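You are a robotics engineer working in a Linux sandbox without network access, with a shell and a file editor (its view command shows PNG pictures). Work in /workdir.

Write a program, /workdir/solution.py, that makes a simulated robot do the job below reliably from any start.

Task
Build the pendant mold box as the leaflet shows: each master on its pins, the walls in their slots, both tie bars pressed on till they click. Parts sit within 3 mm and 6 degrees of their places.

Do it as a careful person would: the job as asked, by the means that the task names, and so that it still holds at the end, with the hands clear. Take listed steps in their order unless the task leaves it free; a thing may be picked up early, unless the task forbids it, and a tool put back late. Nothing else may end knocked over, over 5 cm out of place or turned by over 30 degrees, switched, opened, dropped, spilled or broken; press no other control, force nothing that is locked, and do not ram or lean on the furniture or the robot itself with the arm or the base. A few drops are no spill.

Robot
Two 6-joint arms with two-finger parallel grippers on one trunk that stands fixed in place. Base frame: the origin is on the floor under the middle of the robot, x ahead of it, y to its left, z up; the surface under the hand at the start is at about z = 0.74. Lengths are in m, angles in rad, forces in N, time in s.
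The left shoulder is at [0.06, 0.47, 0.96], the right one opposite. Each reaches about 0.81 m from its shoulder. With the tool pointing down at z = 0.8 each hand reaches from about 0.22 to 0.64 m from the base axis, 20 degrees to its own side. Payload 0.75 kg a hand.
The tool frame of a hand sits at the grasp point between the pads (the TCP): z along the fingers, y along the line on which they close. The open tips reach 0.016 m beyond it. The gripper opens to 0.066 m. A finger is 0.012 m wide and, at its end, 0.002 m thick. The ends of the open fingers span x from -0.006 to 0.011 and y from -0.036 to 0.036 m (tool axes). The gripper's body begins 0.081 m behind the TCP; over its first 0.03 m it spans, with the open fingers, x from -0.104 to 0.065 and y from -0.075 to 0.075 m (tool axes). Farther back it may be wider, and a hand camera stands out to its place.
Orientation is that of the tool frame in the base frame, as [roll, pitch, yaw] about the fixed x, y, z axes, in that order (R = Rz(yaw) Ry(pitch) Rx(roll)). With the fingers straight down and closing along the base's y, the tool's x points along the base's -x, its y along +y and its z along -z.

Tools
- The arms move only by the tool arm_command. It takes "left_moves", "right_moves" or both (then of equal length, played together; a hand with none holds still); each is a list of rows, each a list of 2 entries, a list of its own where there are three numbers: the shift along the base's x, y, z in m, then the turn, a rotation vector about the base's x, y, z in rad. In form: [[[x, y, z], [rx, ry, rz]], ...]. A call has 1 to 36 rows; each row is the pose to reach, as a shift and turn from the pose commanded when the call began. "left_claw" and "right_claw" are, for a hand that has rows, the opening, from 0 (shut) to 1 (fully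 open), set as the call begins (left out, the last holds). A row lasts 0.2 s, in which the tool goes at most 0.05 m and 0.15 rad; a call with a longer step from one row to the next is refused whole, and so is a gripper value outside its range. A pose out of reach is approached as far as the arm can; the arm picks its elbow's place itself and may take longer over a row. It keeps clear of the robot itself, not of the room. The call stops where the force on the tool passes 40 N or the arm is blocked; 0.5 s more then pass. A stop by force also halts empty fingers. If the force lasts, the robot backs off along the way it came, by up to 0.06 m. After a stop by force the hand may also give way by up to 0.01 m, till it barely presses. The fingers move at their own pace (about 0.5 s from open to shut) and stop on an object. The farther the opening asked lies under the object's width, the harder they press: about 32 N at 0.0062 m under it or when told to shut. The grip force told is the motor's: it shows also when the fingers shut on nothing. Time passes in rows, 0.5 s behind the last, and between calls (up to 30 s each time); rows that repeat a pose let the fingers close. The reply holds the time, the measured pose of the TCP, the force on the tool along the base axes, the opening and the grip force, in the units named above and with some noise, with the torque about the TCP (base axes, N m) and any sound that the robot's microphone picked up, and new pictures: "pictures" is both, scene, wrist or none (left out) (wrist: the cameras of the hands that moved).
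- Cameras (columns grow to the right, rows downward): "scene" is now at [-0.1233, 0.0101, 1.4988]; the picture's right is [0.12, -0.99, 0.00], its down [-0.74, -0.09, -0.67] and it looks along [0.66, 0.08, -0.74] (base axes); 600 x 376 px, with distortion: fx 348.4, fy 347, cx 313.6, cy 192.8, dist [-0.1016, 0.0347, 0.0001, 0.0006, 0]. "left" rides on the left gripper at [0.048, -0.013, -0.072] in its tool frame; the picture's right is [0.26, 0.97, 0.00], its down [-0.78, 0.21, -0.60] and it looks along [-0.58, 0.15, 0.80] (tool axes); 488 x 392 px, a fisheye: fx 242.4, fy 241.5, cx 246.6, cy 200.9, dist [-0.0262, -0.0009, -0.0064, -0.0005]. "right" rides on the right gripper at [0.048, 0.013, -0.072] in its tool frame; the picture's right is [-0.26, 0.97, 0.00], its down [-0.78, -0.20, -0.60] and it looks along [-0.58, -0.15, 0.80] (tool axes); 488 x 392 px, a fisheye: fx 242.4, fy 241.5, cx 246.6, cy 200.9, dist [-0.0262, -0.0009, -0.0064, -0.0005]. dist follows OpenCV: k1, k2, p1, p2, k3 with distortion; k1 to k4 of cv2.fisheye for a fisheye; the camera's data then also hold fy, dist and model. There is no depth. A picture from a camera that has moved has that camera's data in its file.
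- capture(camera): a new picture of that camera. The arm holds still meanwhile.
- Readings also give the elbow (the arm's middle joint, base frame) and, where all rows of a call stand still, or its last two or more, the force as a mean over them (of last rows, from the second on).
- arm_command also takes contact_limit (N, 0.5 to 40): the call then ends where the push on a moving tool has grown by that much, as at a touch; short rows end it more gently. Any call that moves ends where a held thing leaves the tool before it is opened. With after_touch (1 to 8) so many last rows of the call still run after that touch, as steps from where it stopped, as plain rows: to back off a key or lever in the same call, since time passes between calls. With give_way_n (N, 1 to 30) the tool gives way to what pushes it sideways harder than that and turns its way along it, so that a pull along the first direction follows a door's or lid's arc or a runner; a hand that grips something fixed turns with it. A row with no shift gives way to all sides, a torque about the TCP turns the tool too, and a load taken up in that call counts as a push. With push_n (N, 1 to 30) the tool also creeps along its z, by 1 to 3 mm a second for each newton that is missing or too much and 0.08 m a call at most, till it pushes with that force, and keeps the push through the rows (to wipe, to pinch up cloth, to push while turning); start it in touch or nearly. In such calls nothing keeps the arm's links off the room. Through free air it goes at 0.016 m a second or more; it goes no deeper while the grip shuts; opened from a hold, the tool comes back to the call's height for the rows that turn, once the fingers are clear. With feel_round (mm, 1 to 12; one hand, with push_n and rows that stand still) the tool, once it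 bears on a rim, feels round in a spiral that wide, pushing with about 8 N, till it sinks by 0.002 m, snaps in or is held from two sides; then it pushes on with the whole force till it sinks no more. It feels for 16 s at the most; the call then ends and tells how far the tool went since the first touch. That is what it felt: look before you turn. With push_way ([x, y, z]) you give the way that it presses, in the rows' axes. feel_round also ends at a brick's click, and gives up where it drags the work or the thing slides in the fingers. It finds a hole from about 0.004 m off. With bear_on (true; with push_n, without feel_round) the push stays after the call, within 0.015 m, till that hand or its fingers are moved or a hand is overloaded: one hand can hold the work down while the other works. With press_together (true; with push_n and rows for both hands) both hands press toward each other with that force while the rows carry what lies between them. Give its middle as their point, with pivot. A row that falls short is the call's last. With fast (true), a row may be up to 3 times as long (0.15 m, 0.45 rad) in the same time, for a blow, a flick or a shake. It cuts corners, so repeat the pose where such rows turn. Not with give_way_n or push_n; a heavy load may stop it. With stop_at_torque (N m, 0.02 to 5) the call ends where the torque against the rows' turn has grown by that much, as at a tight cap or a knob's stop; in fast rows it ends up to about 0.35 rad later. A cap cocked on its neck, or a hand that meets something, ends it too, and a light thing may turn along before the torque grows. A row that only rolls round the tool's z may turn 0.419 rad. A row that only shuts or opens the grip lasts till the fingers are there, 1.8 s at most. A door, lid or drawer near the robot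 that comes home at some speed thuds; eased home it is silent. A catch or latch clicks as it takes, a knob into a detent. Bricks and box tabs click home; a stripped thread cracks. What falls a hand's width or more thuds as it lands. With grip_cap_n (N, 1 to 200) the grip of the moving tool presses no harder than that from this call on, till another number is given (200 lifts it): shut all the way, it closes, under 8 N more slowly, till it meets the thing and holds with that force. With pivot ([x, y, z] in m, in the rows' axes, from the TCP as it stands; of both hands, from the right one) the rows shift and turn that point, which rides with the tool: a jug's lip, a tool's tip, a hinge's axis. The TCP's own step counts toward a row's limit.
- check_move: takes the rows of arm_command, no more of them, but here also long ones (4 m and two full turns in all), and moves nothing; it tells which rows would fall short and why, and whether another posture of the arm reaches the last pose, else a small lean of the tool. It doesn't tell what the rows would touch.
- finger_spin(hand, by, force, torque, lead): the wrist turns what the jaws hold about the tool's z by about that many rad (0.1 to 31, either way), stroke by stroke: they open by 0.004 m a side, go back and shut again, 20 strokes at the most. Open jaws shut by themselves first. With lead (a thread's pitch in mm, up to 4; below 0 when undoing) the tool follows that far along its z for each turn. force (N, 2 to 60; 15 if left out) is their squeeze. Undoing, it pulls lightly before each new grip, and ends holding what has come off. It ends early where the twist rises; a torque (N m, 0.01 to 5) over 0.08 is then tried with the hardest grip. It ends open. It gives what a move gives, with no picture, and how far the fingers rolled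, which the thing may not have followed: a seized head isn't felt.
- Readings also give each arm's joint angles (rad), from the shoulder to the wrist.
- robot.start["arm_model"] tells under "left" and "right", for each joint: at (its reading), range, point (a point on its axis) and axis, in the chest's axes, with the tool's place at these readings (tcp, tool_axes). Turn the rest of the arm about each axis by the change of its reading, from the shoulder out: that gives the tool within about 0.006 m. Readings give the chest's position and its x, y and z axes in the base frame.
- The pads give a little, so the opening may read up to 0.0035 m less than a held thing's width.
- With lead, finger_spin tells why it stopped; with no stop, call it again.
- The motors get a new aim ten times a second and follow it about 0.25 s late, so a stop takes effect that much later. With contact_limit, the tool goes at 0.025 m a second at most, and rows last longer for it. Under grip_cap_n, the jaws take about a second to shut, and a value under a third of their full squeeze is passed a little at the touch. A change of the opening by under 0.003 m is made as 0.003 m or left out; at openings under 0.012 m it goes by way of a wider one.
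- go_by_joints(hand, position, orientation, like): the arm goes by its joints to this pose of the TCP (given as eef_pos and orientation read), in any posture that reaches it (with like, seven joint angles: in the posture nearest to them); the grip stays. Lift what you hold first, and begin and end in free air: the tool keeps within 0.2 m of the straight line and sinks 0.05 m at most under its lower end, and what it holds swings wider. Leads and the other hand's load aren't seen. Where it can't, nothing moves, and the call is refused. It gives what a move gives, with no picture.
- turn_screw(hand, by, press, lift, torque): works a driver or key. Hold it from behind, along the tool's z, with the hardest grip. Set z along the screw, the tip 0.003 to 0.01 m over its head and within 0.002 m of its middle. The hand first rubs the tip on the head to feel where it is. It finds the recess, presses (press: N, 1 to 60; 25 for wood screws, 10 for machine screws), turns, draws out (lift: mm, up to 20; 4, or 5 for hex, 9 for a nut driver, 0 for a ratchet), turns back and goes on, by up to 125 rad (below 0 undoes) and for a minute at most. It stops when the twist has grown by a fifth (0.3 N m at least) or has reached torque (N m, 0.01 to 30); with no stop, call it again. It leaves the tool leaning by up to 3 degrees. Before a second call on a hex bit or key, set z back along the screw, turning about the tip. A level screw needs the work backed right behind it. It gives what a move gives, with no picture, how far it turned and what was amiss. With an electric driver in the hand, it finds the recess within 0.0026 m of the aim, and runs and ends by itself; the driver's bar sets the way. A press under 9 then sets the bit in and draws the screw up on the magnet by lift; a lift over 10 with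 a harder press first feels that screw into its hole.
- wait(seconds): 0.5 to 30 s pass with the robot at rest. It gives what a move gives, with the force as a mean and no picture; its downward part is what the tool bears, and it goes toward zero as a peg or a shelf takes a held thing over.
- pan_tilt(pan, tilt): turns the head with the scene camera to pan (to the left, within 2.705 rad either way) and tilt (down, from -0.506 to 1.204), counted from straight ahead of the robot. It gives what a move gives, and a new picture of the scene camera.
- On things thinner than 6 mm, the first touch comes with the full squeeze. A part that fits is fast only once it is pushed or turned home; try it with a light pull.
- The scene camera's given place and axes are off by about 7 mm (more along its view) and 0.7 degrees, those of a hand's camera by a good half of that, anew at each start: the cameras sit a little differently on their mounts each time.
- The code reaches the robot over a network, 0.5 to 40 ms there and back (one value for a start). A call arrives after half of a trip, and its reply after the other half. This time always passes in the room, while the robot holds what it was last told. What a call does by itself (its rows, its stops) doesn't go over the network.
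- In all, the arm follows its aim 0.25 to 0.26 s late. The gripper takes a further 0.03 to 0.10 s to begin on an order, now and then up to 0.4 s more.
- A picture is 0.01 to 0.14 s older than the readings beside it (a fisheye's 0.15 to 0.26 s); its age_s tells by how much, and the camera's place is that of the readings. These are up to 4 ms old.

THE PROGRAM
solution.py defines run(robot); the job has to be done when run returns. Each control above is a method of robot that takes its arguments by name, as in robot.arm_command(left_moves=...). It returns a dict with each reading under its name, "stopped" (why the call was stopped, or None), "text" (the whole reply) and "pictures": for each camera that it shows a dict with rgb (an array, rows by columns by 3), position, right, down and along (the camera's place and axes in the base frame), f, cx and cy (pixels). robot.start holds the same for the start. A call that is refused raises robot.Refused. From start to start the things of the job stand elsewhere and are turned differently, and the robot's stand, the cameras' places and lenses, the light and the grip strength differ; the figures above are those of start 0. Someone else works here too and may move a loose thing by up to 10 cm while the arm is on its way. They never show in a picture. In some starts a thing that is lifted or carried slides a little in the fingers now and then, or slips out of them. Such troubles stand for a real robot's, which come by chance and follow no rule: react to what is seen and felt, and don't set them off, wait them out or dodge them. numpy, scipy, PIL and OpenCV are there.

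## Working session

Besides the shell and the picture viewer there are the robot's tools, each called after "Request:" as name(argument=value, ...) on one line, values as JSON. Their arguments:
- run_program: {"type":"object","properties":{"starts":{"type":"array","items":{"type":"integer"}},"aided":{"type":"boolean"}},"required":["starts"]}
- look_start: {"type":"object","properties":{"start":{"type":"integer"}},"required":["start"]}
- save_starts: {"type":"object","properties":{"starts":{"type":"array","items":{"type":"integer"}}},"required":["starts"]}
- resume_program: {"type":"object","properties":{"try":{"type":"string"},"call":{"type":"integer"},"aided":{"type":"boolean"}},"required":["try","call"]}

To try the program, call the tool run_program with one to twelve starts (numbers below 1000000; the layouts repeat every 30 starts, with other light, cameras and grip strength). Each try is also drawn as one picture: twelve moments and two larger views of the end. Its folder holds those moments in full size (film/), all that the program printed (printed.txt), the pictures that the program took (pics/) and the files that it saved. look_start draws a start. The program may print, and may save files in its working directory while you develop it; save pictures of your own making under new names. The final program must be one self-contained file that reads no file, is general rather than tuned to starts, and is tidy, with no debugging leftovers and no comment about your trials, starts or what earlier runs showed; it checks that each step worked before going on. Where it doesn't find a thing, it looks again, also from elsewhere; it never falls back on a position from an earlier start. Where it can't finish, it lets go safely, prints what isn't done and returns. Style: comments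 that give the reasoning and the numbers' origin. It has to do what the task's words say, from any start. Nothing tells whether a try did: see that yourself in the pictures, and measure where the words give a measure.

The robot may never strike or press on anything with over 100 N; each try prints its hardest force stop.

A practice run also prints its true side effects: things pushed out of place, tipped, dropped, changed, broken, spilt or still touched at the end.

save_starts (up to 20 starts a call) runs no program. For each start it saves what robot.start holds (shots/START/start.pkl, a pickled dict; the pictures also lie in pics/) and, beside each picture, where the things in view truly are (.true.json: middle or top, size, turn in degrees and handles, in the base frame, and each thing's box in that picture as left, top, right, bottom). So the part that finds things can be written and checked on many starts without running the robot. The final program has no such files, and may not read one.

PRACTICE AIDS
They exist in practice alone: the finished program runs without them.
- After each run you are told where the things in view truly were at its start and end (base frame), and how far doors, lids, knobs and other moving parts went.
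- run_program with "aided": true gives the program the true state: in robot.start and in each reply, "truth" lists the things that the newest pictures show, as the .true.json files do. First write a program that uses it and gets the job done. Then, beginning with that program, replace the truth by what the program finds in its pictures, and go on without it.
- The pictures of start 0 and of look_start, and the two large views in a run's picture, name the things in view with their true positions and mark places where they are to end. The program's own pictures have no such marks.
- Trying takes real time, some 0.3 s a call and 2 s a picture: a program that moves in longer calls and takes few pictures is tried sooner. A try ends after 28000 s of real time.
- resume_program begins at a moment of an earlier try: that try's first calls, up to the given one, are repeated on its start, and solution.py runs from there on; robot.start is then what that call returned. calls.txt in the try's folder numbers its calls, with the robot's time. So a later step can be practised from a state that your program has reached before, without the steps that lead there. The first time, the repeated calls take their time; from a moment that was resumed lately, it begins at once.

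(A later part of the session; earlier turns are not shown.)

```bash
cd /workdir; cat src/4_map.py
```

```text
# ---------------------------------------------------------------- the map of the table

class Thing:
    """One thing of the job: loose on the table, or carried at its seat by the base, the rack or a hand."""

    def __init__(self, model, slots):
        self.model, self.slots = model, slots
        self.known, self.carrier, self.seat = False, None, None


class View:
    """A picture, the eye that took it, and the things that it has confirmed."""

    def __init__(self, data, eye):
        self.picture, self.eye, self.seen = Picture(data), eye, set()


class Map:
    """One Kalman filter over the errors of both arms and the head and x, y and yaw of every thing.

    Each sighting corrects the arm as well as the thing, so that right after a look the hand's pose
    and the poses of the things near it agree, whatever the motors read.
    """

    ARM_ERROR = np.array([15, 15, 15, 30, 30, 45]) * 1e-3  # joint readings: 2 to 6 degrees at the tool
    TABLE_BOX = (0.45, 0.03), (0.32, 0.46)  # centre and half size of all that the hands can reach

    def __init__(self, robot):
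        self.robot = robot
        models = [LEAFLET, BASE, RACK, *MASTERS, BAR, BAR] + [model for model, _ in RACK_SEATS]
        self.things = [Thing(model, 18 + 3 * k + np.arange(3)) for k, model in enumerate(models)]
        self.leaflet, self.base, self.rack = self.things[:3]
        for wall_thing, (_, seat) in zip(self.things[-4:], RACK_SEATS):
            wall_thing.carrier, wall_thing.seat = self.rack, seat
        self.x = np.zeros(18 + 3 * len(models))
        self.P = np.zeros((len(self.x),) * 2)
        self.P[:18, :18] = np.diag(np.r_[self.ARM_ERROR, self.ARM_ERROR, 0.007, 0.007, 0.012, [0.7 * DEG] * 3] ** 2)
        self.left, self.right = (Arm(robot, name, self.x[k:k + 6], k + np.arange(6)) for name, k in zip(HANDS, (0, 6)))
        self.head = Head(self.x[12:18], 12 + np.arange(6))
        for arm in (self.left, self.right):
            arm.calibrate(robot.start["pictures"][arm.name])

    def pose(self, thing):
        if thing.carrier is None:
            x, y, yaw = self.x[thing.slots]
            return flat(x, y, thing.model.rest, yaw)
        return (thing.carrier.tool() if isinstance(thing.carrier, Arm) else self.pose(thing.carrier)) @ thing.seat

    def put(self, thing, T, mm, deg):
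        """Forgets what was known of a thing; it now lies loose about here."""
        thing.known, thing.carrier = True, None
        self.x[thing.slots] = T[0, 3], T[1, 3], yaw_of(T)
        self.P[thing.slots] = self.P[:, thing.slots] = 0
        self.P[thing.slots, thing.slots] = np.array([mm * MM, mm * MM, deg * DEG]) ** 2

    def loose(self):
        return [thing for thing in self.things if thing.carrier is None]

    def load(self, carrier):
        return [thing for thing in self.things if thing.carrier is carrier]

    def missing(self):
        return [thing for thing in self.loose() if not thing.known]

    def shape(self, thing):
        """Edges and solids of a thing with all that it carries; edges that the load covers are left out."""
        edges, solids = [thing.model.edges], [(solid, np.eye(4)) for solid in thing.model.solids]
        for part in self.load(thing):
            edges[0] = edges[0][part.model.solids[0].distance(apply(inv(part.seat), edges[0].point)) > 2.5 * MM]
            edges.append(part.model.edges.moved(part.seat))
            solids.append((part.model.solids[0], part.seat))
        return join(edges), solids

    def solids(self, *without):
        """All that stands on the table, as (solid, pose) pairs."""
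        result = []
        for thing in self.loose():
            if thing.known:
                result += [(solid, self.pose(part)) for part in [thing] + self.load(thing) if part not in without
                           for solid in part.model.solids]
        return result

    def screens(self, eye, thing):
        """What may hide a thing from an eye, in the camera's frame."""
        result = self.solids(thing, *self.load(thing)) + [PLATFORM]
        for arm in (self.left, self.right):
            result += fingers(arm.tool(), arm.gap + 3 * MM * bool(arm.held))  # a grip reads too narrow
            if arm.held not in (None, thing):
                result.append((arm.held.model.solids[0], self.pose(arm.held)))
        back = inv(eye.camera())
        return [(solid, back @ T) for solid, T in result]

    def expect(self, eye, thing):
        """A thing's pose in the camera's frame, and how that depends on the state."""
        T = inv(eye.camera()) @ self.pose(thing)
        H = np.zeros((6, len(self.x)))
        for k in (*eye.slots, *thing.slots):
            self.x[k] += 1e-5
            H[:, k] = to_vector(inv(eye.camera() @ T) @ self.pose(thing)) * 1e5
            self.x[k] -= 1e-5
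        return T, H

    def observe(self, view, thing, start=None):
        """Fits a thing where it is expected and learns from it. Gives None if too little of it is in view."""
        edges, solids = self.shape(thing)
        T, H = self.expect(view.eye, thing)
        screens = self.screens(view.eye, thing)
        if len(visible_edges(view.picture, T, edges, solids, screens)) < np.clip(0.25 * len(edges), 30, 200):
            return None
        for _ in range(2):
            cover = H @ self.P @ H.T + model_error(view.picture, T, thing.model)
            fit = locate(view.picture, T, cover, edges, solids, screens, start)
            moved, prior = to_vector(inv(T) @ fit.T), np.linalg.inv(cover)
            surprising = moved @ prior @ moved > 25  # one in 3000 by chance
            if fit.share < (0.5 if thing is self.base else 0.62) + 0.15 * surprising:
                return False
            if not surprising:
                break
            # A good fit in an odd place: the thing has been nudged, or the arm reads worse than usual.
            self.P[thing.slots, thing.slots] += np.array([norm(moved[:2]), norm(moved[:2]), moved[5]]) ** 2
            self.P[view.eye.slots, view.eye.slots] += 6e-3 ** 2
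            start = fit.T
        else:
            return False
        gain = self.P @ H.T @ prior
        self.x += gain @ moved
        self.P -= gain @ (cover - np.linalg.inv(fit.info + prior)) @ gain.T
        view.seen.add(thing)
        return True

    def observe_held(self, view):
        """Fits the part in the hand that took the picture.

        It is as it was, or has swung about the line on which the pads close, or has slid between
        them; each bolder account has to fit clearly better.
        """
        arm, part = view.eye, view.eye.held
        pads = inv(shift(PAD_X, 0, TIP - 5 * MM) @ turn(0, np.pi / 2)) @ part.seat
        T, screens = inv(arm.mount) @ part.seat @ inv(pads), self.screens(arm, part)
        edges, solids, best = close_up(part.model).moved(pads), [(part.model.solids[0], pads)], None
        for leeway in (arm.leeway, spread(0.3, [0.3, 0.3, 6]), spread([3, 3, 0.5], [2, 2, 6])):
            fit = locate(view.picture, T, np.linalg.inv(leeway), edges, solids, screens)
            if best is None or fit.share > best.share + 0.12:
                best = fit
            if best.share > 0.88:
                break
        if best.share > 0.55:
            part.seat, arm.leeway = arm.mount @ best.T @ pads, spread(0.15, 0.15)
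            view.seen.add(part)

    def sits(self, view, part):
        """Whether the picture shows a part of the base's load within 2.5 mm of its seat; None if it hardly shows."""
        T, screens, (edges, solids) = self.expect(view.eye, part)[0], self.screens(view.eye, part), self.shape(part)
        if len(visible_edges(view.picture, T, edges, solids, screens)) < 25:
            return None
        fit = locate(view.picture, T, np.linalg.inv(spread(1.0, [1, 1, 2])), edges, solids, screens)
        top = contour(part.model.outline, part.model.height).point
        return fit.share > 0.55 and norm(apply(inv(T) @ fit.T, top) - top).max() < 2.5 * MM

    def candidates(self, view, thing, centre, half):
        """Good fits of a thing's model anywhere in a box of the table, each as merit, fit and thing."""
        model, camera, picture = thing.model, view.eye.camera(), view.picture
        edges, solids = self.shape(thing)
        screens = self.screens(view.eye, thing)
        level = edges[(np.abs(edges.point[:, 2] - model.level) < 0.1 * MM) & (edges.kind != LINE)]
        # The base's outline looks the same both ways round; the drawn lines decide in the fit.
        ways = (0, np.pi) if thing is self.base else (0,)
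        sector = 2 * np.pi / len(model.turns) / len(ways)
        yaws = np.linspace(0, sector, int(sector * model.radius / (5 * MM)) + 1, endpoint=False)
        if thing is self.leaflet:
            yaws, centre, half = span(30 * DEG, 1.5 * DEG) - np.pi / 2, (0.65, 0), (0.17, 0.35)  # behind, facing us
        loose = 8 if view.eye is self.head else 3
        # Only its holes tell how a flower or a disc is turned, and they are too fine for the first search.
        cover = np.linalg.inv(spread([25 if thing is self.leaflet else loose, loose, 8],
                                     [1.5, 1.5, 40 if model in MASTERS else 2]))
        small = model.hue is not None
        for x, y, yaw in likely_poses(picture, camera, level, model.rest + model.level, yaws, centre, half, 12):
            for way in ways:
                T = inv(camera) @ flat(x, y, model.rest, yaw + way)
                shown = len(visible_edges(picture, T, level, solids, screens)) / len(level)
                if shown < (0.7 if small else 0.5) or small and norm(T[:3, 3]) > 0.46:  # farther off, masters look alike
                    continue
                fit = locate(picture, T, cover, edges, solids, screens)
                coloured = [(model, np.eye(4))] * small + [(part.model, part.seat) for part in self.load(thing)]
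                if fit.share > (0.84 if small else 0.68) and all(
                        hue_fits(picture, fit.T @ seat, part, screens) for part, seat in coloured):
                    yield fit.share + 0.1 * shown, fit, thing

    def find(self, view, things, centre, half):
        """Looks for things in a box of the table; where two models fit the same spot, the better one takes it."""
        fits = [entry for thing in things for entry in self.candidates(view, thing, centre, half)]
        for _, fit, thing in sorted(fits, key=lambda entry: -entry[0]):
            T = view.eye.camera() @ fit.T
            if thing not in view.seen and not self.taken(thing, T):
                self.put(thing, T, 10, 3)
                self.anchor(view.eye, thing)
                thing.known = bool(self.observe(view, thing, fit.T))

    def anchor(self, eye, thing):
        """Makes a thing that was just put down by this eye's reckoning share that eye's errors."""
        _, H = self.expect(eye, thing)
        share = np.eye(len(self.x))
        share[np.ix_(thing.slots, eye.slots)] = -np.linalg.pinv(H[:, thing.slots]) @ H[:, eye.slots]
        self.P = share @ self.P @ share.T

    def taken(self, thing, T):
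        return any(other.known and other is not thing and norm(self.pose(other)[:2, 3] - T[:2, 3]) < 18 * MM
                   for other in self.loose())

    def capture(self, eye):
        data = self.robot.capture(camera=eye.name)["pictures"][eye.name]
        if eye is self.head:
            eye.pose = Picture(data).pose
        else:
            # The readings' error changes with the posture, by about 0.4 degrees a joint over one radian.
            self.P[eye.slots, eye.slots] += 7e-3 ** 2 * min(eye.travel, 2) + 1.5e-3 ** 2
            eye.travel = 0
            if eye.gap > 0.98 * OPENING and len(eye.glances) < 5:
                eye.calibrate(data)
        return View(data, eye)

    def look(self, eye, near=0.33):
        """Takes a picture and brings the map up to date for all that lies near enough to be judged."""
        view = self.capture(eye)
        if eye.held:
            self.observe_held(view)
        for thing in self.loose():
            if thing.known and norm(self.pose(thing)[:3, 3] - eye.camera()[:3, 3]) < near and thing is not self.leaflet:
                if self.observe(view, thing) is False:
                    thing.known = False  # someone has moved it
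        wanted = [thing for thing in self.missing() if eye is not self.head or thing.model.hue is None]
        self.find(view, wanted, *self.TABLE_BOX)
        return view
```

```bash
cd /workdir; cat src/5_plan.py
```

```text
# ---------------------------------------------------------------- choosing grasps, spots and paths

def hand_points():
    """Points on the underside of the shut hand, and which way each moves as it opens."""
    ends = np.array([[(7, 0, 16), (18, 5, -38)], [(-3, 0, 16), (-29, 7, -57)], [(7, 2.3, 16), (18, 25.4, -38)],
                     [(-3, 2.3, 16), (-20, 26.5, -57)], [(2, 2.3, 16), (0, 26, -42)]])
    finger = np.vstack([np.linspace(a, b, 9) for a, b in ends] + [
        grid([23, 26], [6, 16, 26.5], [-43]), grid([-34, -8, 18], [6, 30], [-57])])
    body = np.vstack([grid(np.linspace(-104, 65, 8), np.linspace(-75, 75, 7), [-81]),
                      grid([35, 70], [-30, 0, 30], [-58])])  # the gripper's body and the camera
    sides = np.r_[np.ones(len(finger)), -np.ones(len(finger)), np.zeros(len(body))]
    return np.vstack([finger, finger * (1, -1, 1), body]) * MM, np.outer(sides, (0, 0.5, 0))


class Space:
    """How far a point is, sideways, from all that reaches up to its height.

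    Nothing on the table overhangs, so a pose that is clear can also be reached from straight above.
    """

    PIXEL, CORNER, SHAPE = 2 * MM, np.array([0.0, -0.65]), (480, 650)
    LEVELS = TABLE + np.r_[np.arange(1, 100, 4), np.arange(100, 300, 25)] * MM
    HAND, OPENS = hand_points()

    def __init__(self, solids, floor=TABLE):
        top = np.zeros(self.SHAPE)
        for solid, T in solids:
            cells = self.cell(apply(T, solid.points))
            box = tuple(slice(c.min(), c.max() + 1) for c in cells)
            xy = np.stack(np.mgrid[box], -1) * self.PIXEL + self.CORNER
            planes = solid.planes @ inv(T)
            room = -(xy @ planes[:, :2].T + planes[:, 3])
            roof, side = planes[:, 2] > 0.05, np.abs(planes[:, 2]) <= 0.05
            inside = (room[..., side] > -self.PIXEL / 2).all(-1)
            top[box] = np.maximum(top[box], (room[..., roof] / planes[roof, 2]).min(-1) * inside)
        self.distance = self.PIXEL * np.array([cv2.distanceTransform(
            np.uint8(top <= max(level, floor + MM)), cv2.DIST_L2, 5) for level in self.LEVELS])

    def cell(self, X):
        return tuple(np.clip(np.round((X[..., k] - self.CORNER[k]) / self.PIXEL), 0, self.SHAPE[k] - 1).astype(int)
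                     for k in (0, 1))

    def room(self, poses, points):
        """The least distance of these points, for each of the poses."""
        X = points @ poses[:, :3, :3].transpose(0, 2, 1) + poses[:, None, :3, 3]
        level = np.maximum(np.searchsorted(self.LEVELS, X[..., 2] - 3 * MM) - 1, 0)
        return self.distance[(level, *self.cell(X))].min(1)

    def hand_room(self, tools, gaps):
        gaps = np.broadcast_to(gaps, len(tools))
        return np.concatenate([self.room(tools[k:k + 4000], self.HAND + self.OPENS * gaps[k:k + 4000, None, None])
                               for k in range(0, max(len(tools), 1), 4000)])


class Grasps:
    """Ways to hold a thing: tool poses in its frame, the widths gripped, and how much each is disliked."""

    def __init__(self, grips, tips, pitches=(0,), rolls=(0,)):
        """A grip is (closing direction in degrees, x, y, width in mm, cost); tips is their height in the thing."""
        rows = []
        for (angle, x, y, width, cost), flip, pitch, roll in itertools.product(grips, (-90, 90), pitches, rolls):
            # A lean lowers one corner of the 10 mm wide tips, or one of the open fingers.
            lift = 5 * abs(np.sin(pitch * DEG)) + (width / 2 + 6) * abs(np.sin(roll * DEG))
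            tool = hand_pose(x * MM, y * MM, (tips + lift) * MM, (angle + flip) * DEG, pitch * DEG, roll * DEG)
            rows.append((tool @ shift(-PAD_X, 0, -TIP), width * MM, cost + (pitch / 35) ** 2 + (roll / 18) ** 2))
        self.tools, self.widths, self.costs = map(np.array, zip(*rows))


def wall_grasps(model):
    """Best a little off the middle, so that both ends show; nearer an end and with a lean, the hand reaches farther."""
    half = model.outline[:, 0].max() / MM
    grasps = Grasps([(90, s * (half - end), 0, 5, cost) for s in (1, -1) for end, cost in ((48, 0), (32, 0.3))],
                    23, LEANS[1:])
    grasps.costs += 2 * (grasps.tools[:, 0, 0] * grasps.tools[:, 0, 3] < 0)
    return grasps


LEANS = (-35, -26, -18, -9, 0, 9, 18, 26)  # beyond these the camera or the housing nears the table
BAR_GRIPS = [(90, x, 0, 22, 0.25 * (abs(x) / 30) ** 2) for x in (-45, -28, -12, 0, 12, 28, 45)]
# The grips are where the outlines have two parallel sides; one on a sharp tip is second choice.
GRASPS = {
    HEART: Grasps([(0, 0, 7.6, 38, 0)] + [grip for s in (1, -1) for grip in (
        (12 * s, 0, 7.4, 38, 0.1), (48 * s, 1.5 * s, 5.5, 32, 0.1), (72 * s, 6 * s, 0, 36, 0.5))], 2.5, LEANS),
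    FLOWER: Grasps([(a, 0, 0, 33, 0) if a % 60 else (a, 0, 0, 36, 1) for a in range(0, 180, 30)], 2.5, LEANS),
    TEARDROP: Grasps([(a, 0, -5.5, 29, 0) for a in range(-30, 31, 15)] + [(90, 0, 0, 40, 0.6)], 2.5, LEANS),
    DISC: Grasps([(a, 0, 0, 34, 0) for a in range(0, 180, 20)], 2.5, LEANS),
    BAR: Grasps(BAR_GRIPS[1:-1], 4, LEANS),
    LONG_WALL: wall_grasps(LONG_WALL), SHORT_WALL: wall_grasps(SHORT_WALL)}
# Just to move it on the table, a bar may also be taken by an end and with a sideways lean.
MOVING_GRASPS = {**GRASPS, BAR: Grasps(BAR_GRIPS, 2.5, LEANS, (-20, -14, -7, 0, 7, 14, 20))}
POST_GRASPS = [Grasps([(a, *post[:2, 3] / MM, 20, 0) for a in (0, 90)], 24, LEANS) for post in POSTS]
PRESSES = Grasps([(a, x, 0, 0, (x / 20) ** 2) for a in range(0, 180, 30) for x in (-24, -12, 0, 12, 24)], 14, LEANS)
PLAY = 7 * MM  # on each side of a thing as the fingers come down; half of it when they let go


def backed(tools):
    """Where the hand takes its last look before it slides onto a thing along its fingers."""
    return tools @ shift(z=-0.03)


def platform_room(tools, gaps):
    """The robot refuses to come near its platform, and it goes by readings that are some mm off."""
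    points = Space.HAND + Space.OPENS * gaps[:, None, None]
    room = []
    for poses, underside in ((tools, 0.773), (backed(tools), TABLE)):
        x, z = ((points * poses[:, None, k, :3]).sum(-1) + poses[:, k, 3:] for k in (0, 2))
        room.append(np.hypot(np.maximum(x - PLATFORM_EDGE, 0), z - np.clip(z, underside, PLATFORM_TOP)).min(1))
    return np.minimum(*room) - 11 * MM


def ease(arm, space, tools, gaps, least, spare=0.13):
    """How easily tool poses can be come down to: 0 is barely, 2 is freely, very negative is not at all."""
    shape, tools = tools.shape[:-2], tools.reshape(-1, 4, 4)
    gaps = np.broadcast_to(gaps, shape).ravel()
    reach = np.minimum(slack(inverse(arm.name, tools)), slack(inverse(arm.name, raised(tools))) + 0.09) - spare
    room = np.full(len(tools), -1.0)
    room[reach > 0] = space.hand_room(tools[reach > 0], gaps[reach > 0]) - least
    near = (room >= 0) & (tools[:, 0, 3] < 0.34)
    room[near] = np.minimum(room[near], platform_room(tools[near], gaps[near]))
    merit = np.sqrt(np.clip(reach / 0.35, 0, 1)) + np.sqrt(np.clip(room / (9 * MM), 0, 1))
    for T in arm.failures:  # what went wrong once is tried in another way
        merit -= np.exp(-(norm(tools[:, :3, 3] - T[:3, 3]) / 0.03) ** 2 - 4 * ((tools - T)[:, :3, :3] ** 2).sum((1, 2)))
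    return np.where(room >= 0, merit, -100).reshape(shape)


class Plan:
    """One pick and place: who takes what by which grasp, and where it goes."""

    def __init__(self, merit, arm, part, grasps, index, goal):
        self.merit, self.arm, self.part, self.goal = merit, arm, part, goal
        self.grasp, self.width = grasps.tools[index], grasps.widths[index]


def best_of(plans):
    return max(plans, key=lambda plan: plan.merit)


def ways_round(model, place):
    return np.array([place @ turn(2, angle) for angle in model.turns])


class Planner:
    """Chooses the hand and grasp for each part, and makes room or reach where there is none."""

    def __init__(self, world):
        self.world, self.arms = world, (world.left, world.right)
        # The table is convex, so it lies under all that is between the things as they first stood.
        self.table = ConvexHull(np.vstack([apply(world.pose(thing), contour(thing.model.outline, 0).point)[:, :2]
                                           for thing in world.loose() if thing.known])).equations
        # Which grasps have room at each place, either way round, when the parts before it are in.
        base, self.roomy = flat(0.45, 0, BASE.rest, 0), []
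        solids = [(solid, base) for solid in BASE.solids]
        for model, place in PLACES:
            grasps, space = GRASPS[model], Space(solids, BASE.rest)
            self.roomy.append(np.array([space.hand_room(base @ goal @ grasps.tools, grasps.widths + PLAY) > 4 * MM
                                        for goal in ways_round(model, place)]))
            solids.append((model.solids[0], base @ place))

    def route(self, arm, target):
        """Poses that lead to a target: up, across and down, by way of points nearer the shoulder if need be."""
        def drawn_in(T, by):
            return shift(*by * unit(SHOULDER[arm.name][:2] - T[:2, 3]), by) @ T

        space, options = Space(self.world.solids() + [PLATFORM]), []
        ends = [max(T, arm.above(T), key=lambda T: T[2, 3]) for T in (arm.tool(), target)]
        for by in (0, 0.04, 0.08, 0.13):
            stops = [ends[0], *(drawn_in(T, by) for T in ends if by), ends[1]]
            q = inverse(arm.name, np.array(stops))
            q = np.array(sum((arm.path(a, b, 0.02) for a, b in zip(q, q[1:])), []))
            tools = np.array([forward(arm.name, row) for row in q])
            room = space.hand_room(tools, arm.gap)
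            if arm.held:
                room = np.minimum(room, space.room(tools @ arm.held.seat, contour(arm.held.model.outline, -8 * MM).point))
            # The ends are what they are; only what is tighter than both counts against a route.
            options.append((min(room.min() - min(room[0], room[-1], 0.03), 0) + min(slack(q).min(), 0) - 0.02 * by, stops))
        return max(options, key=lambda option: option[0])[1] + [target]

    def on_table(self, xy, margin=0.0):
        return (xy @ self.table[:, :2].T + self.table[:, 2]).max(-1) < -margin

    def placing(self, arm, part, place, base=None):
        """For each grasp, the ease of setting the part in its place, and the better way round to do so."""
        world, grasps, goals = self.world, GRASPS[part.model], ways_round(part.model, place)
        if base is None:
            base, solids = world.pose(world.base), world.solids(part)
        else:
            solids = [(solid, base @ T) for solid, T in world.shape(world.base)[1]]
        space, tools = Space(solids, BASE.rest), base @ goals[:, None] @ grasps.tools
        merit = np.minimum(*(ease(arm, space, tools, grasps.widths + more, 2.5 * MM) for more in (0, PLAY)))
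        return merit.max(0) - grasps.costs, goals[merit.argmax(0)]

    def direct(self, arm, part, place):
        """A hand's best way to take a part from where it is to its place."""
        world, grasps = self.world, GRASPS[part.model]
        merit, goals = self.placing(arm, part, place)
        merit += ease(arm, Space(world.solids(part)), world.pose(part) @ grasps.tools, grasps.widths + 2 * PLAY, 4 * MM)
        best = merit.argmax()
        return Plan(merit[best], arm, part, grasps, best, goals[best])

    def onward(self, arm, goals, floor):
        """The best of these poses for the part in a hand, as it is held now: merit and index."""
        tools = goals @ inv(arm.held.seat)
        merit = ease(arm, Space(self.world.solids(), floor), tools, arm.gap + PLAY, 1.0 * MM, 0.06)
        merit -= norm(goals[:, :2, 3] - arm.tool()[:2, 3])
        return merit.max(), merit.argmax()

    def pressing(self, arm, bar):
        """Where a hand best sets its shut fingertips on a bar."""
        tools = self.world.pose(bar) @ PRESSES.tools
        merit = ease(arm, Space(self.world.solids()), shift(z=8 * MM) @ tools, 0, 4 * MM, 0.1) - PRESSES.costs
        merit -= 0.05 * ((tools - arm.tool())[:, :3, :3] ** 2).sum((1, 2))  # spares a needless turn
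        return Plan(merit.max(), arm, bar, PRESSES, merit.argmax(), None)

    def spots(self, model, space):
        """Free poses on the table."""
        xy = grid(np.arange(0.2, 0.62, 0.02), np.arange(-0.36, 0.4, 0.02))
        yaws = np.arange(0, 2 * np.pi / len(model.turns), 15 * DEG)
        spots = np.array([flat(x, y, TABLE, yaw) for x, y in xy[self.on_table(xy, 10 * MM)] for yaw in yaws])
        rim = contour(model.outline, 0, step=8 * MM).point
        spots = spots[(spots[:, 0, :3] @ rim.T).min(1) + spots[:, 0, 3] > PLATFORM_EDGE + 16 * MM]
        return spots[space.room(spots, rim) > 16 * MM]

    def relay(self, part, place, base=None, keep_out=()):
        """The best way to put a part down where a hand can then take it to its place."""
        world, model, here = self.world, part.model, self.world.pose(part)
        now = Space(world.solids(part))
        later = Space(world.solids(part) + list(keep_out)) if keep_out else now
        spots = self.spots(model, later)
        onward = np.max([self.best_at(arm, later, spots, GRASPS[model], self.placing(arm, part, place, base)[0])[0]
                         for arm in self.arms], 0)
        # Any other spot is still worth something if it lies nearer to where both hands reach.
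        onward = np.where(onward > -20, onward, -2 - 10 * norm(spots[:, :2, 3] - (0.3, 0)))
        plans, grasps = [], MOVING_GRASPS[model]
        for arm in self.arms:
            picking = ease(arm, now, here @ grasps.tools, grasps.widths + 2 * PLAY, 4 * MM) - grasps.costs
            merit, index = self.best_at(arm, now, spots, grasps, picking)
            merit += 1.5 * onward - norm(spots[:, :2, 3] - here[:2, 3])
            best = merit.argmax()
            plans.append(Plan(merit[best], arm, part, grasps, index[best], spots[best]))
        return best_of(plans)

    @staticmethod
    def best_at(arm, space, spots, grasps, merits):
        """For each spot the best merit and grasp, among grasps that have these merits from elsewhere."""
        good = np.argsort(-merits)[:np.clip((merits > -20).sum(), 1, 60)]
        total = np.full((len(spots), len(good)), -200.0)
        near = norm(spots[:, :2, 3] - SHOULDER[arm.name][:2]) < 0.74
        total[near] = merits[good] + ease(arm, space, spots[near, None] @ grasps.tools[good],
                                          grasps.widths[good] + 2 * PLAY, 8 * MM)
        return total.max(1), good[total.argmax(1)]

    def overreach(self, bases, todo):
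        """For poses of the base, by how much the hardest place to do lies beyond where a hand works well."""
        def stretch(arm, poses, grasps):
            wrists = poses @ (grasps.tools @ (0, 0, -WRIST, 1)).T
            return norm(wrists[..., :2, :].swapaxes(-1, -2) - SHOULDER[arm.name][:2]) + 0.015 * grasps.costs

        def least(k, source):
            """Flat parts can be passed on over the table, but a wall has to come straight from the rack."""
            model, place = PLACES[k]
            poses, grasps = bases[:, None] @ ways_round(model, place), GRASPS[model]
            return np.min([np.maximum(stretch(arm, poses, grasps) + ~self.roomy[k], 0 if source is None else stretch(
                arm, self.world.pose(source), grasps)).min((1, 2)) for arm in self.arms], 0)

        worst = [least(k, None) for k in todo if PLACES[k][0] not in WALLS]
        for model in WALLS:
            places = [k for k in todo if PLACES[k][0] is model]
            walls = [part for part in self.world.load(self.world.rack) if part.model is model] + [None, None]
            if places:
                worst.append(np.min([np.max(list(map(least, places, order)), 0)
                                     for order in itertools.permutations(walls[:len(places)])], 0))
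        return np.max(worst, 0) - 0.582

    def drag(self, todo):
        """The best straight pull on a post: a Plan, the base's poses on the way, and the parts that lie in it."""
        world, start = self.world, self.world.pose(self.world.base)
        parts = [thing for thing in world.loose() if thing.model.hue is not None]
        now = Space(world.solids())
        fixed = Space(world.solids(world.base, *parts, *world.load(world.base)) + [PLATFORM])
        rim = contour(BASE.outline, -PLATE, step=12 * MM).point
        marks = [apply(world.pose(part), contour(part.model.outline, 0, step=8 * MM).point) for part in parts]
        options = []
        for (post, grasps), angle in itertools.product(zip(POSTS, POST_GRASPS), np.arange(0, 360, 8) * DEG):
            way, poses = np.array([np.cos(angle), np.sin(angle), 0]), [start]
            if way @ unit(start[:3, :3] @ post[:3, 3]) < 0:
                continue  # pushed rather than pulled, the base would swerve
            for _ in range(24):
                # Sliding friction turns it toward the pull; 0.1 m is the radius at which it bears on the table.
                lever = poses[-1][:3, :3] @ post[:3, 3]
                spin = np.cross(lever, way)[2] * 0.01 / (0.1 ** 2 + lever @ lever)
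                poses.append(shift(*way * 0.01) @ poses[-1] @ post @ turn(2, spin) @ inv(post))
            poses = np.array(poses)
            room = fixed.room(poses, rim)
            gaps = np.array([[(np.abs(apply(inv(T), X)[:, :2]) - BASE.outline[2]).max(1).min() for X in marks]
                             for T in poses]).reshape(len(poses), -1)
            struck = np.maximum.accumulate(gaps < np.minimum(gaps[0] - MM, 0.015)) | (gaps < np.minimum(gaps[0], 0.03))
            over = self.overreach(poses, todo)
            cost = (0.06 * np.arange(len(poses)) + 0.7 * struck.sum(1) + 150 * np.maximum(over, 0)
                    + 25 * np.maximum(over + 0.025, 0) + 100 * np.maximum(min(room[0], 0.025) - room, 0)
                    + np.abs(wrap(np.arctan2(poses[:, 1, 0], poses[:, 0, 0]) - yaw_of(start))))
            cost[(np.minimum.accumulate(room) < min(room[0], 12 * MM)) | ~self.on_table(poses[:, :2, 3], 0.05)] = np.inf
            end = 1 + cost[1:].argmin()
            for arm in self.arms:
                merit = np.minimum(ease(arm, now, start @ grasps.tools, 0.044, 5 * MM),
                                   ease(arm, fixed, poses[end] @ grasps.tools, 0.044, 8 * MM)) - grasps.costs
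                options.append((Plan(merit.max() - cost[end], arm, world.base, grasps, merit.argmax(), poses[end]),
                                poses[:end + 1], [part for part, hit in zip(parts, struck[end]) if hit]))
        return max(options, key=lambda option: option[0].merit)
```

```bash
cd /workdir; cat src/6_job.py; cat dev/rec.py; cat dev/sum.sh
```

```text
# ---------------------------------------------------------------- the job

# Wrist views of the table for the left hand, mirrored for the right: x, y, z, heading and pitch in degrees.
# The first two take in all that the hands reach; the others look past the fingers and behind things.
LOOKOUTS = ((0.29, 0.17, 0.98, 0, 0), (0.46, 0.19, 0.98, 0, -10), (0.36, 0.06, 0.96, -40, 0),
            (0.5, 0.3, 0.97, 15, -10), (0.24, 0.33, 0.98, -50, 0), (0.24, 0.05, 0.98, -60, 0))
EMPTY = 0.7 * MM  # shut on nothing the fingers read 0, on a wall at least 1.5 mm


def entry_height(model):
    """How far above its place a part first meets the pins, posts or pegs."""
    return PIN_TOP if model in MASTERS else POST_TOP if model in WALLS else PEG_TOP - 45 * MM


class Job:
    def __init__(self, robot):
        self.robot, self.world, self.planner = robot, Map(robot), None
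        self.arms = (self.world.left, self.world.right)
        self.drags = 0
        self.placed = {}  # index of a place -> the part in it
        self.unlatched = []  # bars that are on their pegs but have not clicked

    def todo(self):
        return [k for k in range(len(PLACES)) if k not in self.placed]

    # ------------------------------------------------------------ getting about and looking

    def park(self, arm):
        """Out of the other hand's way and of the head's view."""
        target = hand_pose(0.3, np.sign(SHOULDER[arm.name][1]) * 0.44, 1.04, 0)
        if arm.miss(target) > 0.04:
            arm.move(*self.route(arm, target), within=0.03)

    def route(self, arm, target):
        return self.planner.route(arm, target) if self.planner else [target]

    def travel(self, arm, target, **options):
        self.park(self.arms[arm is self.world.left])
        arm.move(*self.route(arm, target), **options)

    def survey(self):
        """Looks over the table till every thing has been found."""
        world = self.world
        if any(thing.model.hue is None for thing in world.missing()):
            for arm in self.arms:
                self.park(arm)
            for pan in (0, 0.25, -0.25):
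                self.robot.pan_tilt(pan=pan, tilt=0.87)
                world.look(world.head, 0)
                if all(thing.model.hue is not None for thing in world.missing()):
                    break
        for first in range(0, len(LOOKOUTS), 2):
            for arm, side in zip(self.arms, (1, -1)):
                for x, y, z, heading, pitch in LOOKOUTS[first:first + 2]:
                    if not world.missing() and (first or self.planner):
                        return
                    self.travel(arm, hand_pose(x, side * y, z, side * heading * DEG, pitch * DEG), within=0.03,
                                **({} if arm.held else arm.claw(OPENING)))
                    world.look(arm, 0.45)

    def see(self, arm, *things):
        """Looks, and insists on these things being in the picture."""
        view = self.world.look(arm)
        for thing in things:
            if thing not in view.seen:
                raise Trouble("the %s was not where it was expected" % thing.model.name)
        return view

    # ------------------------------------------------------------ taking and setting down

    def grasp(self, plan, play=PLAY):
        """Comes down on a thing by sight and shuts the fingers on it."""
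        world, arm, part = self.world, plan.arm, plan.part
        planned, whole = world.pose(part), part.carrier or part

        def tool():
            moved = change(planned, world.pose(part))
            if not whole.known or norm(moved[:3]) > 15 * MM or norm(moved[3:]) > 12 * DEG:
                raise Trouble("the %s has been moved" % part.model.name)
            return world.pose(part) @ plan.grasp

        self.travel(arm, arm.above(backed(tool())), **arm.claw(plan.width + 2 * play))
        world.look(arm)
        above = backed(tool())
        arm.failures.append(tool())
        arm.move(above, step=0.02, within=3 * MM)
        self.see(arm, whole)
        arm.move(tool(), step=0.012, within=2 * MM)
        arm.grip(0)
        if abs(arm.gap + 1.5 * MM - plan.width) > 4 * MM or arm.gap < EMPTY:
            arm.grip(plan.width + 2 * play)
            raise Trouble("the fingers missed the %s" % part.model.name)
        arm.failures.pop()

    def pick(self, plan):
        arm, part = plan.arm, plan.part
        self.grasp(plan)
        # Out of a slot it has to go straight up; off the table it goes back the way the hand came.
        way = [] if part.carrier else [backed(arm.tool())]
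        arm.held, part.carrier, part.seat = part, arm, inv(plan.grasp)
        arm.move(*way, arm.above(way[0] if way else arm.tool()), step=0.015, within=0.02)
        self.see(arm, part)

    def let_go(self, arm, play):
        """Opens just enough to clear the thing, with no strain on it, and lifts off."""
        arm.follow([arm.tool()], free=False)
        arm.held = None
        arm.grip(arm.gap + 2 * MM + play)
        arm.move(backed(arm.tool()), step=0.012, within=0.02)

    def set_down(self, arm, tool):
        """Puts the held part on the table, with the hand at about this pose."""
        world, part = self.world, arm.held
        self.travel(arm, arm.above(backed(tool)))
        world.look(arm)
        tool = shift(z=TABLE - apply(tool @ part.seat, part.model.solids[0].points)[:, 2].min()) @ tool
        arm.move(backed(tool), shift(z=5 * MM) @ tool, step=0.015)
        arm.follow([shift(z=-2 * MM) @ tool], step=0.004, free=False)
        world.put(part, world.pose(part), 3, 5)
        world.anchor(arm, part)
        self.let_go(arm, 2 * PLAY)
        self.see(arm, part)

    def drag(self, plan, poses):
        """Pulls the base along by a post."""
        world, arm = self.world, plan.arm
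        self.grasp(plan, 12 * MM)
        grasp = inv(poses[0]) @ arm.tool()
        arm.follow(list(poses[::-2][::-1] @ grasp), step=0.012, free=False)
        world.put(world.base, arm.tool() @ inv(plan.grasp), 8, 7)
        world.anchor(arm, world.base)
        self.let_go(arm, 20 * MM)
        arm.move(arm.above(arm.tool()), within=0.02)
        self.see(arm, world.base)

    # ------------------------------------------------------------ putting parts in

    def lower(self, arm, target, off, entry):
        """Lowers the held part step by step till something bears it; tells whether that is its seat."""
        # A wall with one end on a post swings in the fingers under 2 N, which only a picture shows.
        unchecked = arm.held.model in WALLS
        start = None
        while off()[2] > -6 * MM:
            if not arm.follow([target], step=0.003, free=False, start=start):
                raise Trouble("the %s was stopped on its way in" % arm.held.model.name)
            lag = arm.tool()[2, 3] - target[2, 3]
            trace("down", arm, off(), lag)
            if lag > 12 * MM or lag > 4 * MM and arm.force[2] > 6:
                break
            if unchecked and off()[2] < entry - 5 * MM:
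                unchecked = False
                self.see(arm, arm.held)
                if norm(off()[3:5]) > 2 * DEG:
                    return False
            start, target = target, shift(z=(-9 if 9 * MM < off()[2] < entry - 4 * MM else -4) * MM) @ target
        self.world.look(arm)
        trace("borne", arm, off(), lag)
        return off()[2] < 3 * MM and norm(off()[:2]) < 4 * MM and norm(off()[3:]) < 5 * DEG

    def insert(self, arm, carrier, seat, entry):
        """Sets the held part into its seat on the base or the rack.

        The arm arrives within about a millimetre, which is just the play of the fits; so a try that
        ends on the rim is taken back and made afresh, and nothing is forced.
        """
        world, part = self.world, arm.held
        witnesses = [part] + [carrier] * (carrier is world.base)

        def tool_at(height):
            return shift(z=height) @ world.pose(carrier) @ seat @ inv(part.seat)

        def off():
            return change(world.pose(carrier) @ seat, world.pose(part))

        def hover(lift):
            if norm(change(planned, world.pose(carrier))[:3]) > 15 * MM:
                raise Trouble("the %s has been moved" % carrier.model.name)
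            arm.move(tool_at(entry + lift), step=0.015, within=0.4 * lift)
            self.see(arm, *witnesses)
            return arm.miss(tool_at(entry + lift)) < 2 * MM

        planned = world.pose(carrier)
        self.travel(arm, arm.above(tool_at(0)))
        self.see(arm, *witnesses)
        hover(12 * MM)
        for _ in range(7):
            any(hover(4 * MM) for _ in range(3))
            trace("hover", arm, off(), 0)
            if self.lower(arm, tool_at(entry - 3 * MM), off, entry):
                part.carrier, part.seat = carrier, seat
                return self.let_go(arm, PLAY)
            arm.follow([shift(z=entry + 8 * MM - off()[2]) @ arm.tool()], step=0.006, free=False)
            self.see(arm, *witnesses)
        arm.failures.append(tool_at(0))
        raise Trouble("the %s did not go in" % part.model.name)

    def build_in(self, arm, k, seat):
        world, part = self.world, arm.held
        arm.sounds.clear()
        self.insert(arm, world.base, seat, entry_height(part.model))
        self.placed[k] = part
        if part.model is BAR and not arm.clicked():
            self.unlatched.append(part)
        if world.sits(self.see(arm, world.base), part) is False:
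            print("does not sit", part.model.name)

    def latch(self, bar):
        """Presses a bar on with the shut fingertips; a grip on it could lever it off again."""
        world = self.world
        plan = max((self.planner.pressing(arm, bar) for arm in self.arms),
                   key=lambda plan: plan.merit - 3 * norm(plan.arm.tool()[:3, 3] - world.pose(bar)[:3, 3]))
        arm = plan.arm
        if plan.merit < -20:
            raise Trouble("no hand reaches the tie bar to press it")

        def tool(height):
            return shift(z=height) @ world.pose(bar) @ plan.grasp

        self.travel(arm, arm.above(tool(0)), **arm.claw(0))
        self.see(arm, world.base)
        arm.move(tool(10 * MM), step=0.015, within=3 * MM)
        self.see(arm, world.base)
        arm.follow([tool(-3 * MM)], step=0.004, free=False)
        arm.sounds.clear()
        arm.press(30)
        arm.move(tool(20 * MM), step=0.012, within=0.02)
        if not arm.clicked():
            arm.failures.append(tool(8 * MM))
            raise Trouble("the tie bar did not click")
        self.unlatched.remove(bar)

    # ------------------------------------------------------------ deciding what comes next

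    def bring_base_near(self):
        plan, poses, in_the_way = self.planner.drag(self.todo())
        if plan.merit < -20:
            raise Trouble("there is no room to pull the base within reach")
        if not in_the_way:
            self.drags += 1
            return self.drag(plan, poses)
        part, margin = in_the_way[0], prism(rectangle(0.115, 0.095), -PLATE, 0)
        keep_out = [(BASE.solids[0], T) for T in poses[::2]] + [(solid, plan.goal) for solid in BASE.solids + [margin]]
        self.pass_on(self.planner.relay(part, next(T for model, T in PLACES if model is part.model), plan.goal, keep_out))

    def pass_on(self, plan):
        if plan.merit < -20:
            raise Trouble("no hand can take the %s" % plan.part.model.name)
        self.pick(plan)
        self.set_down(plan.arm, plan.goal @ plan.grasp)

    def deliver(self, arm):
        """Goes on with a part that is still in the hand after a setback: to its place, or back for a new grip."""
        world, model, todo = self.world, arm.held.model, self.todo()
        if model is PLACES[todo[0]][0]:
            options = [(k, seat) for k in todo if PLACES[k][0] is model for seat in ways_round(*PLACES[k])]
            merit, best = self.planner.onward(arm, world.pose(world.base) @ [seat for _, seat in options], BASE.rest)
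            if merit > -0.5:
                return self.build_in(arm, *options[best])
        if model in WALLS:
            seats = [seat for kind, slot in RACK_SEATS for seat in ways_round(kind, slot) if kind is model and all(
                norm(slot[:3, 3] - other.seat[:3, 3]) > 0.01 for other in world.load(world.rack))]
            _, best = self.planner.onward(arm, world.pose(world.rack) @ seats, TABLE + RACK.height)
            return self.insert(arm, world.rack, seats[best], RACK.height - seats[best][2, 3])
        spots = self.planner.spots(model, Space(world.solids()))
        self.set_down(arm, spots[self.planner.onward(arm, spots, TABLE)[1]] @ inv(arm.held.seat))

    def recover(self):
        """After a setback: finds out what the hands hold, and lifts them clear."""
        for arm in self.arms:
            lost = arm.held is not None and arm.gap < EMPTY
            if lost:
                arm.held.known, arm.held.carrier, arm.held = False, None, None
                self.robot.wait(seconds=2)  # till it has come to rest
            if arm.tool()[2, 3] < raised(arm.tool())[2, 3] - 0.01:
                arm.follow([arm.above(arm.tool())], step=0.012)
            if lost:
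                arm.grip(OPENING)
                self.world.look(arm)

    def step(self):
        world, planner, todo = self.world, self.planner, self.todo()
        if world.missing():
            self.survey()
        if world.missing():
            raise RuntimeError("missing " + str([t.model.name for t in world.missing()]))
        for arm in self.arms:
            if arm.held:
                return self.deliver(arm)
        if self.unlatched:
            return self.latch(self.unlatched[0])
        if planner.overreach(world.pose(world.base)[None], todo)[0] > 4 * MM * self.drags:
            return self.bring_base_near()
        model = PLACES[todo[0]][0]
        parts = [part for part in world.things if part.model is model and part not in self.placed.values()]
        plans = {k: best_of(planner.direct(arm, part, PLACES[k][1]) for part in parts for arm in self.arms)
                 for k in todo if PLACES[k][0] is model}
        # Of two like places, the harder wall goes first, while there is a choice; of the bars, the easier.
        k = (min if model in WALLS else max)(plans, key=lambda k: plans[k].merit)
        if plans[k].merit > (-20 if model in WALLS else 1.5):
            self.pick(plans[k])
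            self.build_in(plans[k].arm, k, plans[k].goal)
        elif model in WALLS:
            self.bring_base_near()
        else:
            self.pass_on(best_of(planner.relay(part, PLACES[k][1]) for part in parts))


def run(robot):
    job = Job(robot)
    job.survey()
    job.planner = Planner(job.world)
    troubles = 0
    for _ in range(40):
        if (job.todo() or job.unlatched) and troubles < 8:
            try:
                job.step()
            except Trouble:
                troubles += 1
                job.recover()
    for arm in job.arms:
        job.park(arm)


# ======== development recorder
import pickle,time,traceback,copy,io
np.set_printoptions(linewidth=200,suppress=True)
U6=np.r_[[MM]*3,[DEG]*3]
import sys,types,builtins
_m=types.ModuleType('sol')
for _k,_v in list(globals().items()):
    if isinstance(_v,type) and _v.__module__==__name__: _v.__module__='sol';setattr(_m,_k,_v)
sys.modules['sol']=_m
def print(*a):
    with open('log.txt','a') as f: builtins.print(*a,file=f)
class Rec:
    n=0;job=None;looks=0;last=''
class Proxy:
    def __init__(s,r): s.__dict__['r']=r
    def __getattr__(s,k):
        v=getattr(s.r,k)
        if k in('start','Refused'): return v
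        def call(**kw):
            Rec.n+=1;rep=v(**kw)
            if k=='arm_command':
                Rec.last=rep['text']
                extra=[l for l in rep['text'].split('\n') if not l.startswith(('time','left_','right_','chest','head pan','left joints','right joints','stops so far'))]
                extra=[l for l in extra if l!='stopped=None']
                if extra or rep['stopped']: print('   [%d] %s | %s'%(Rec.n,' / '.join(extra)[:400],'S' if rep['stopped'] else '-'))
            return rep
        return call
def overlay(m,view,sc=2):
    P=view.picture;im=cv2.resize(P.rgb[...,::-1],None,fx=sc,fy=sc,interpolation=cv2.INTER_CUBIC)
    for t in [t for t in m.loose() if t.known]+([view.eye.held] if view.eye.held else []):
        e,s=m.shape(t)
        if not len(e): continue
        T=inv(view.eye.camera())@m.pose(t);e=visible_edges(P,T,e,s,m.screens(view.eye,t))
        for u in P.project(apply(T,e.point)): cv2.circle(im,tuple(int(v) for v in np.round((u*sc+(sc-1)/2)*8)),5,(0,255,0) if t in view.seen else (0,0,255),-1,cv2.LINE_AA,3)
    return im
class Pk(pickle.Pickler):
    def persistent_id(s,o):
        if isinstance(o,Proxy): return 'robot'
        if isinstance(o,Model): return o.name
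def dump(o,name):
    with open(name,'wb') as f: Pk(f).dump(o)
FITS=[]
_locate=locate
def locate(*a,**k):
    f=_locate(*a,**k);FITS.append((a[1],a[2],f));return f
def fitline(thing):
    if not FITS: return ''
    T,C,f=FITS[-1];d=to_vector(inv(T)@f.T)
    return '%s n%d sh%.2f m%.0f d%s'%(thing.model.name[:5],f.count,f.share,d@np.linalg.inv(C)@d,(d/U6).round(1))
LINES=[]
_obs=Map.observe
def observe(s,view,thing,*a):
    FITS.clear();r=_obs(s,view,thing,*a)
    if r is False or r and (thing is s.base and view.eye.held or a): LINES.append(('LOST ' if r is False else 'found ' if a else '')+fitline(thing))
    return r
Map.observe=observe
_held=Map.observe_held
def observe_held(s,view):
    FITS.clear();p=view.eye.held;old=p.seat;r=_held(s,view)
    LINES.append('held %s sh%s d%s'%(p.model.name[:5],'/'.join('%.2f'%f[2].share for f in FITS),(to_vector(inv(old)@p.seat)/U6).round(1)));return r
Map.observe_held=observe_held
_cap=Map.capture
def capture(s,eye):
    v=_cap(s,eye);Rec.looks+=1
    if SAVE:
        g=[(a,a.glances) for a in(s.left,s.right)]
        for a,_ in g: a.glances=[0]*5
        P=copy.copy(v.picture);P.smooth=None;P.blocked=None;P.rgb=cv2.imencode('.png',P.rgb)[1]
        dump((s,eye,P),'look%03d.pkl'%Rec.looks)
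        for a,x in g: a.glances=x
    return v
Map.capture=capture
_look=Map.look
def look(s,eye,*a):
    LINES.clear();t0=time.process_time();v=_look(s,eye,*a)
    print('  L%d[%d] %s %.1fs seen:%s | %s'%(Rec.looks,Rec.n,eye.name[0],time.process_time()-t0,','.join(sorted(t.model.name[:2] for t in v.seen)),' | '.join(LINES)))
    if SAVE: cv2.imwrite('look%03d.jpg'%Rec.looks,overlay(s,v),[cv2.IMWRITE_JPEG_QUALITY,88])
    return v
Map.look=look
def trace(tag,arm,d=None,lag=0):
    if d is None: d=change(arm.reading,arm.command)
    print('  %s[%d] %s lag%.1f F%s gap%.1f'%(tag,Rec.n,(d/U6).round(1),lag*1000,arm.force.round(0),arm.gap*1000))
_latch=Job.latch
def latch(s,bar): print('LATCH[%d]'%Rec.n);return _latch(s,bar)
Job.latch=latch
def wrapstep(name):
    f=getattr(Job,name)
    def g(s,plan,*a,**k):
        if isinstance(plan,Arm): print('%s[%d] %s %s'%(name.upper(),Rec.n,plan.name,plan.held.model.name))
        else: print('%s[%d] %s %s at %s merit %.1f lean %.0f width %.0f'%(name.upper(),Rec.n,plan.arm.name,plan.part.model.name,s.world.pose(plan.part)[:2,3].round(3),plan.merit,np.arccos(-plan.grasp[2,2])/DEG,plan.width*1000))
        return f(s,plan,*a,**k)
    setattr(Job,name,g)
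for _n in('pick','insert','set_down','drag','deliver'): wrapstep(_n)
_survey=Job.survey
def survey(s): print('SURVEY[%d]'%Rec.n,[t.model.name for t in s.world.missing()][:4]);return _survey(s)
Job.survey=survey
_sits=Map.sits
def sits(s,view,part):
    FITS.clear();r=_sits(s,view,part);print('  sits',r,fitline(part));return r
Map.sits=sits
CALLS=[]
_read=Arm.read
def read(s,rep): _read(s,rep);s.torque=np.array(rep[s.name+'_wrist_torque'])
Arm.read=read
_send=Arm.send
def send(s,commands,**o):
    r=_send(s,commands,**o);CALLS.append((Rec.n,s.name,r,s.command,s.reading,s.force,s.torque,s.sag,s.band,s.gap,o));return r
Arm.send=send
_init=Job.__init__
def init(s,robot): Rec.job=s;_init(s,robot)
Job.__init__=init
_tinit=Trouble.__init__
def tinit(s,*a): print('TROUBLE[%d]'%Rec.n,*a);_tinit(s,*a)
Trouble.__init__=tinit
SAVE=True
_run=run
def run(robot):
    t0=time.time()
    try: _run(Proxy(robot))
    except Exception: print(traceback.format_exc()[-1500:]);builtins.print(traceback.format_exc()[-200:])
    pickle.dump(CALLS,open('calls.pkl','wb'))
    builtins.print('END placed',len(Rec.job.placed),'calls',Rec.n,'looks',Rec.looks,'real %.0fs cpu %.0fs'%(time.time()-t0,time.process_time()))
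#!/bin/sh
# compact events of runs
for d in "$@"; do echo "== $d"; grep -vE "^  (L[0-9]|hover|down|borne|press|sits True|sits None)|^(PICK|INSERT|SET_DOWN|LATCH|SURVEY\[0)|^  File|^    |^Traceback|^$|sank and bears|\] stops so far[^/]*$" $d/log.txt | cut -c1-${W:-150}; grep -o "L[0-9]*\[[0-9]*\].*LOST [a-z]* .\{0,20\}" $d/log.txt | sed 's/ .*LOST/ LOST/' | tr '\n' ';'; 
awk '/^INSERT/{if(n)printf "%s%d ",k,n;k=substr($3,1,2);n=0}/^  hover/{n++}END{printf "%s%d\n",k,n}' $d/log.txt; done
```

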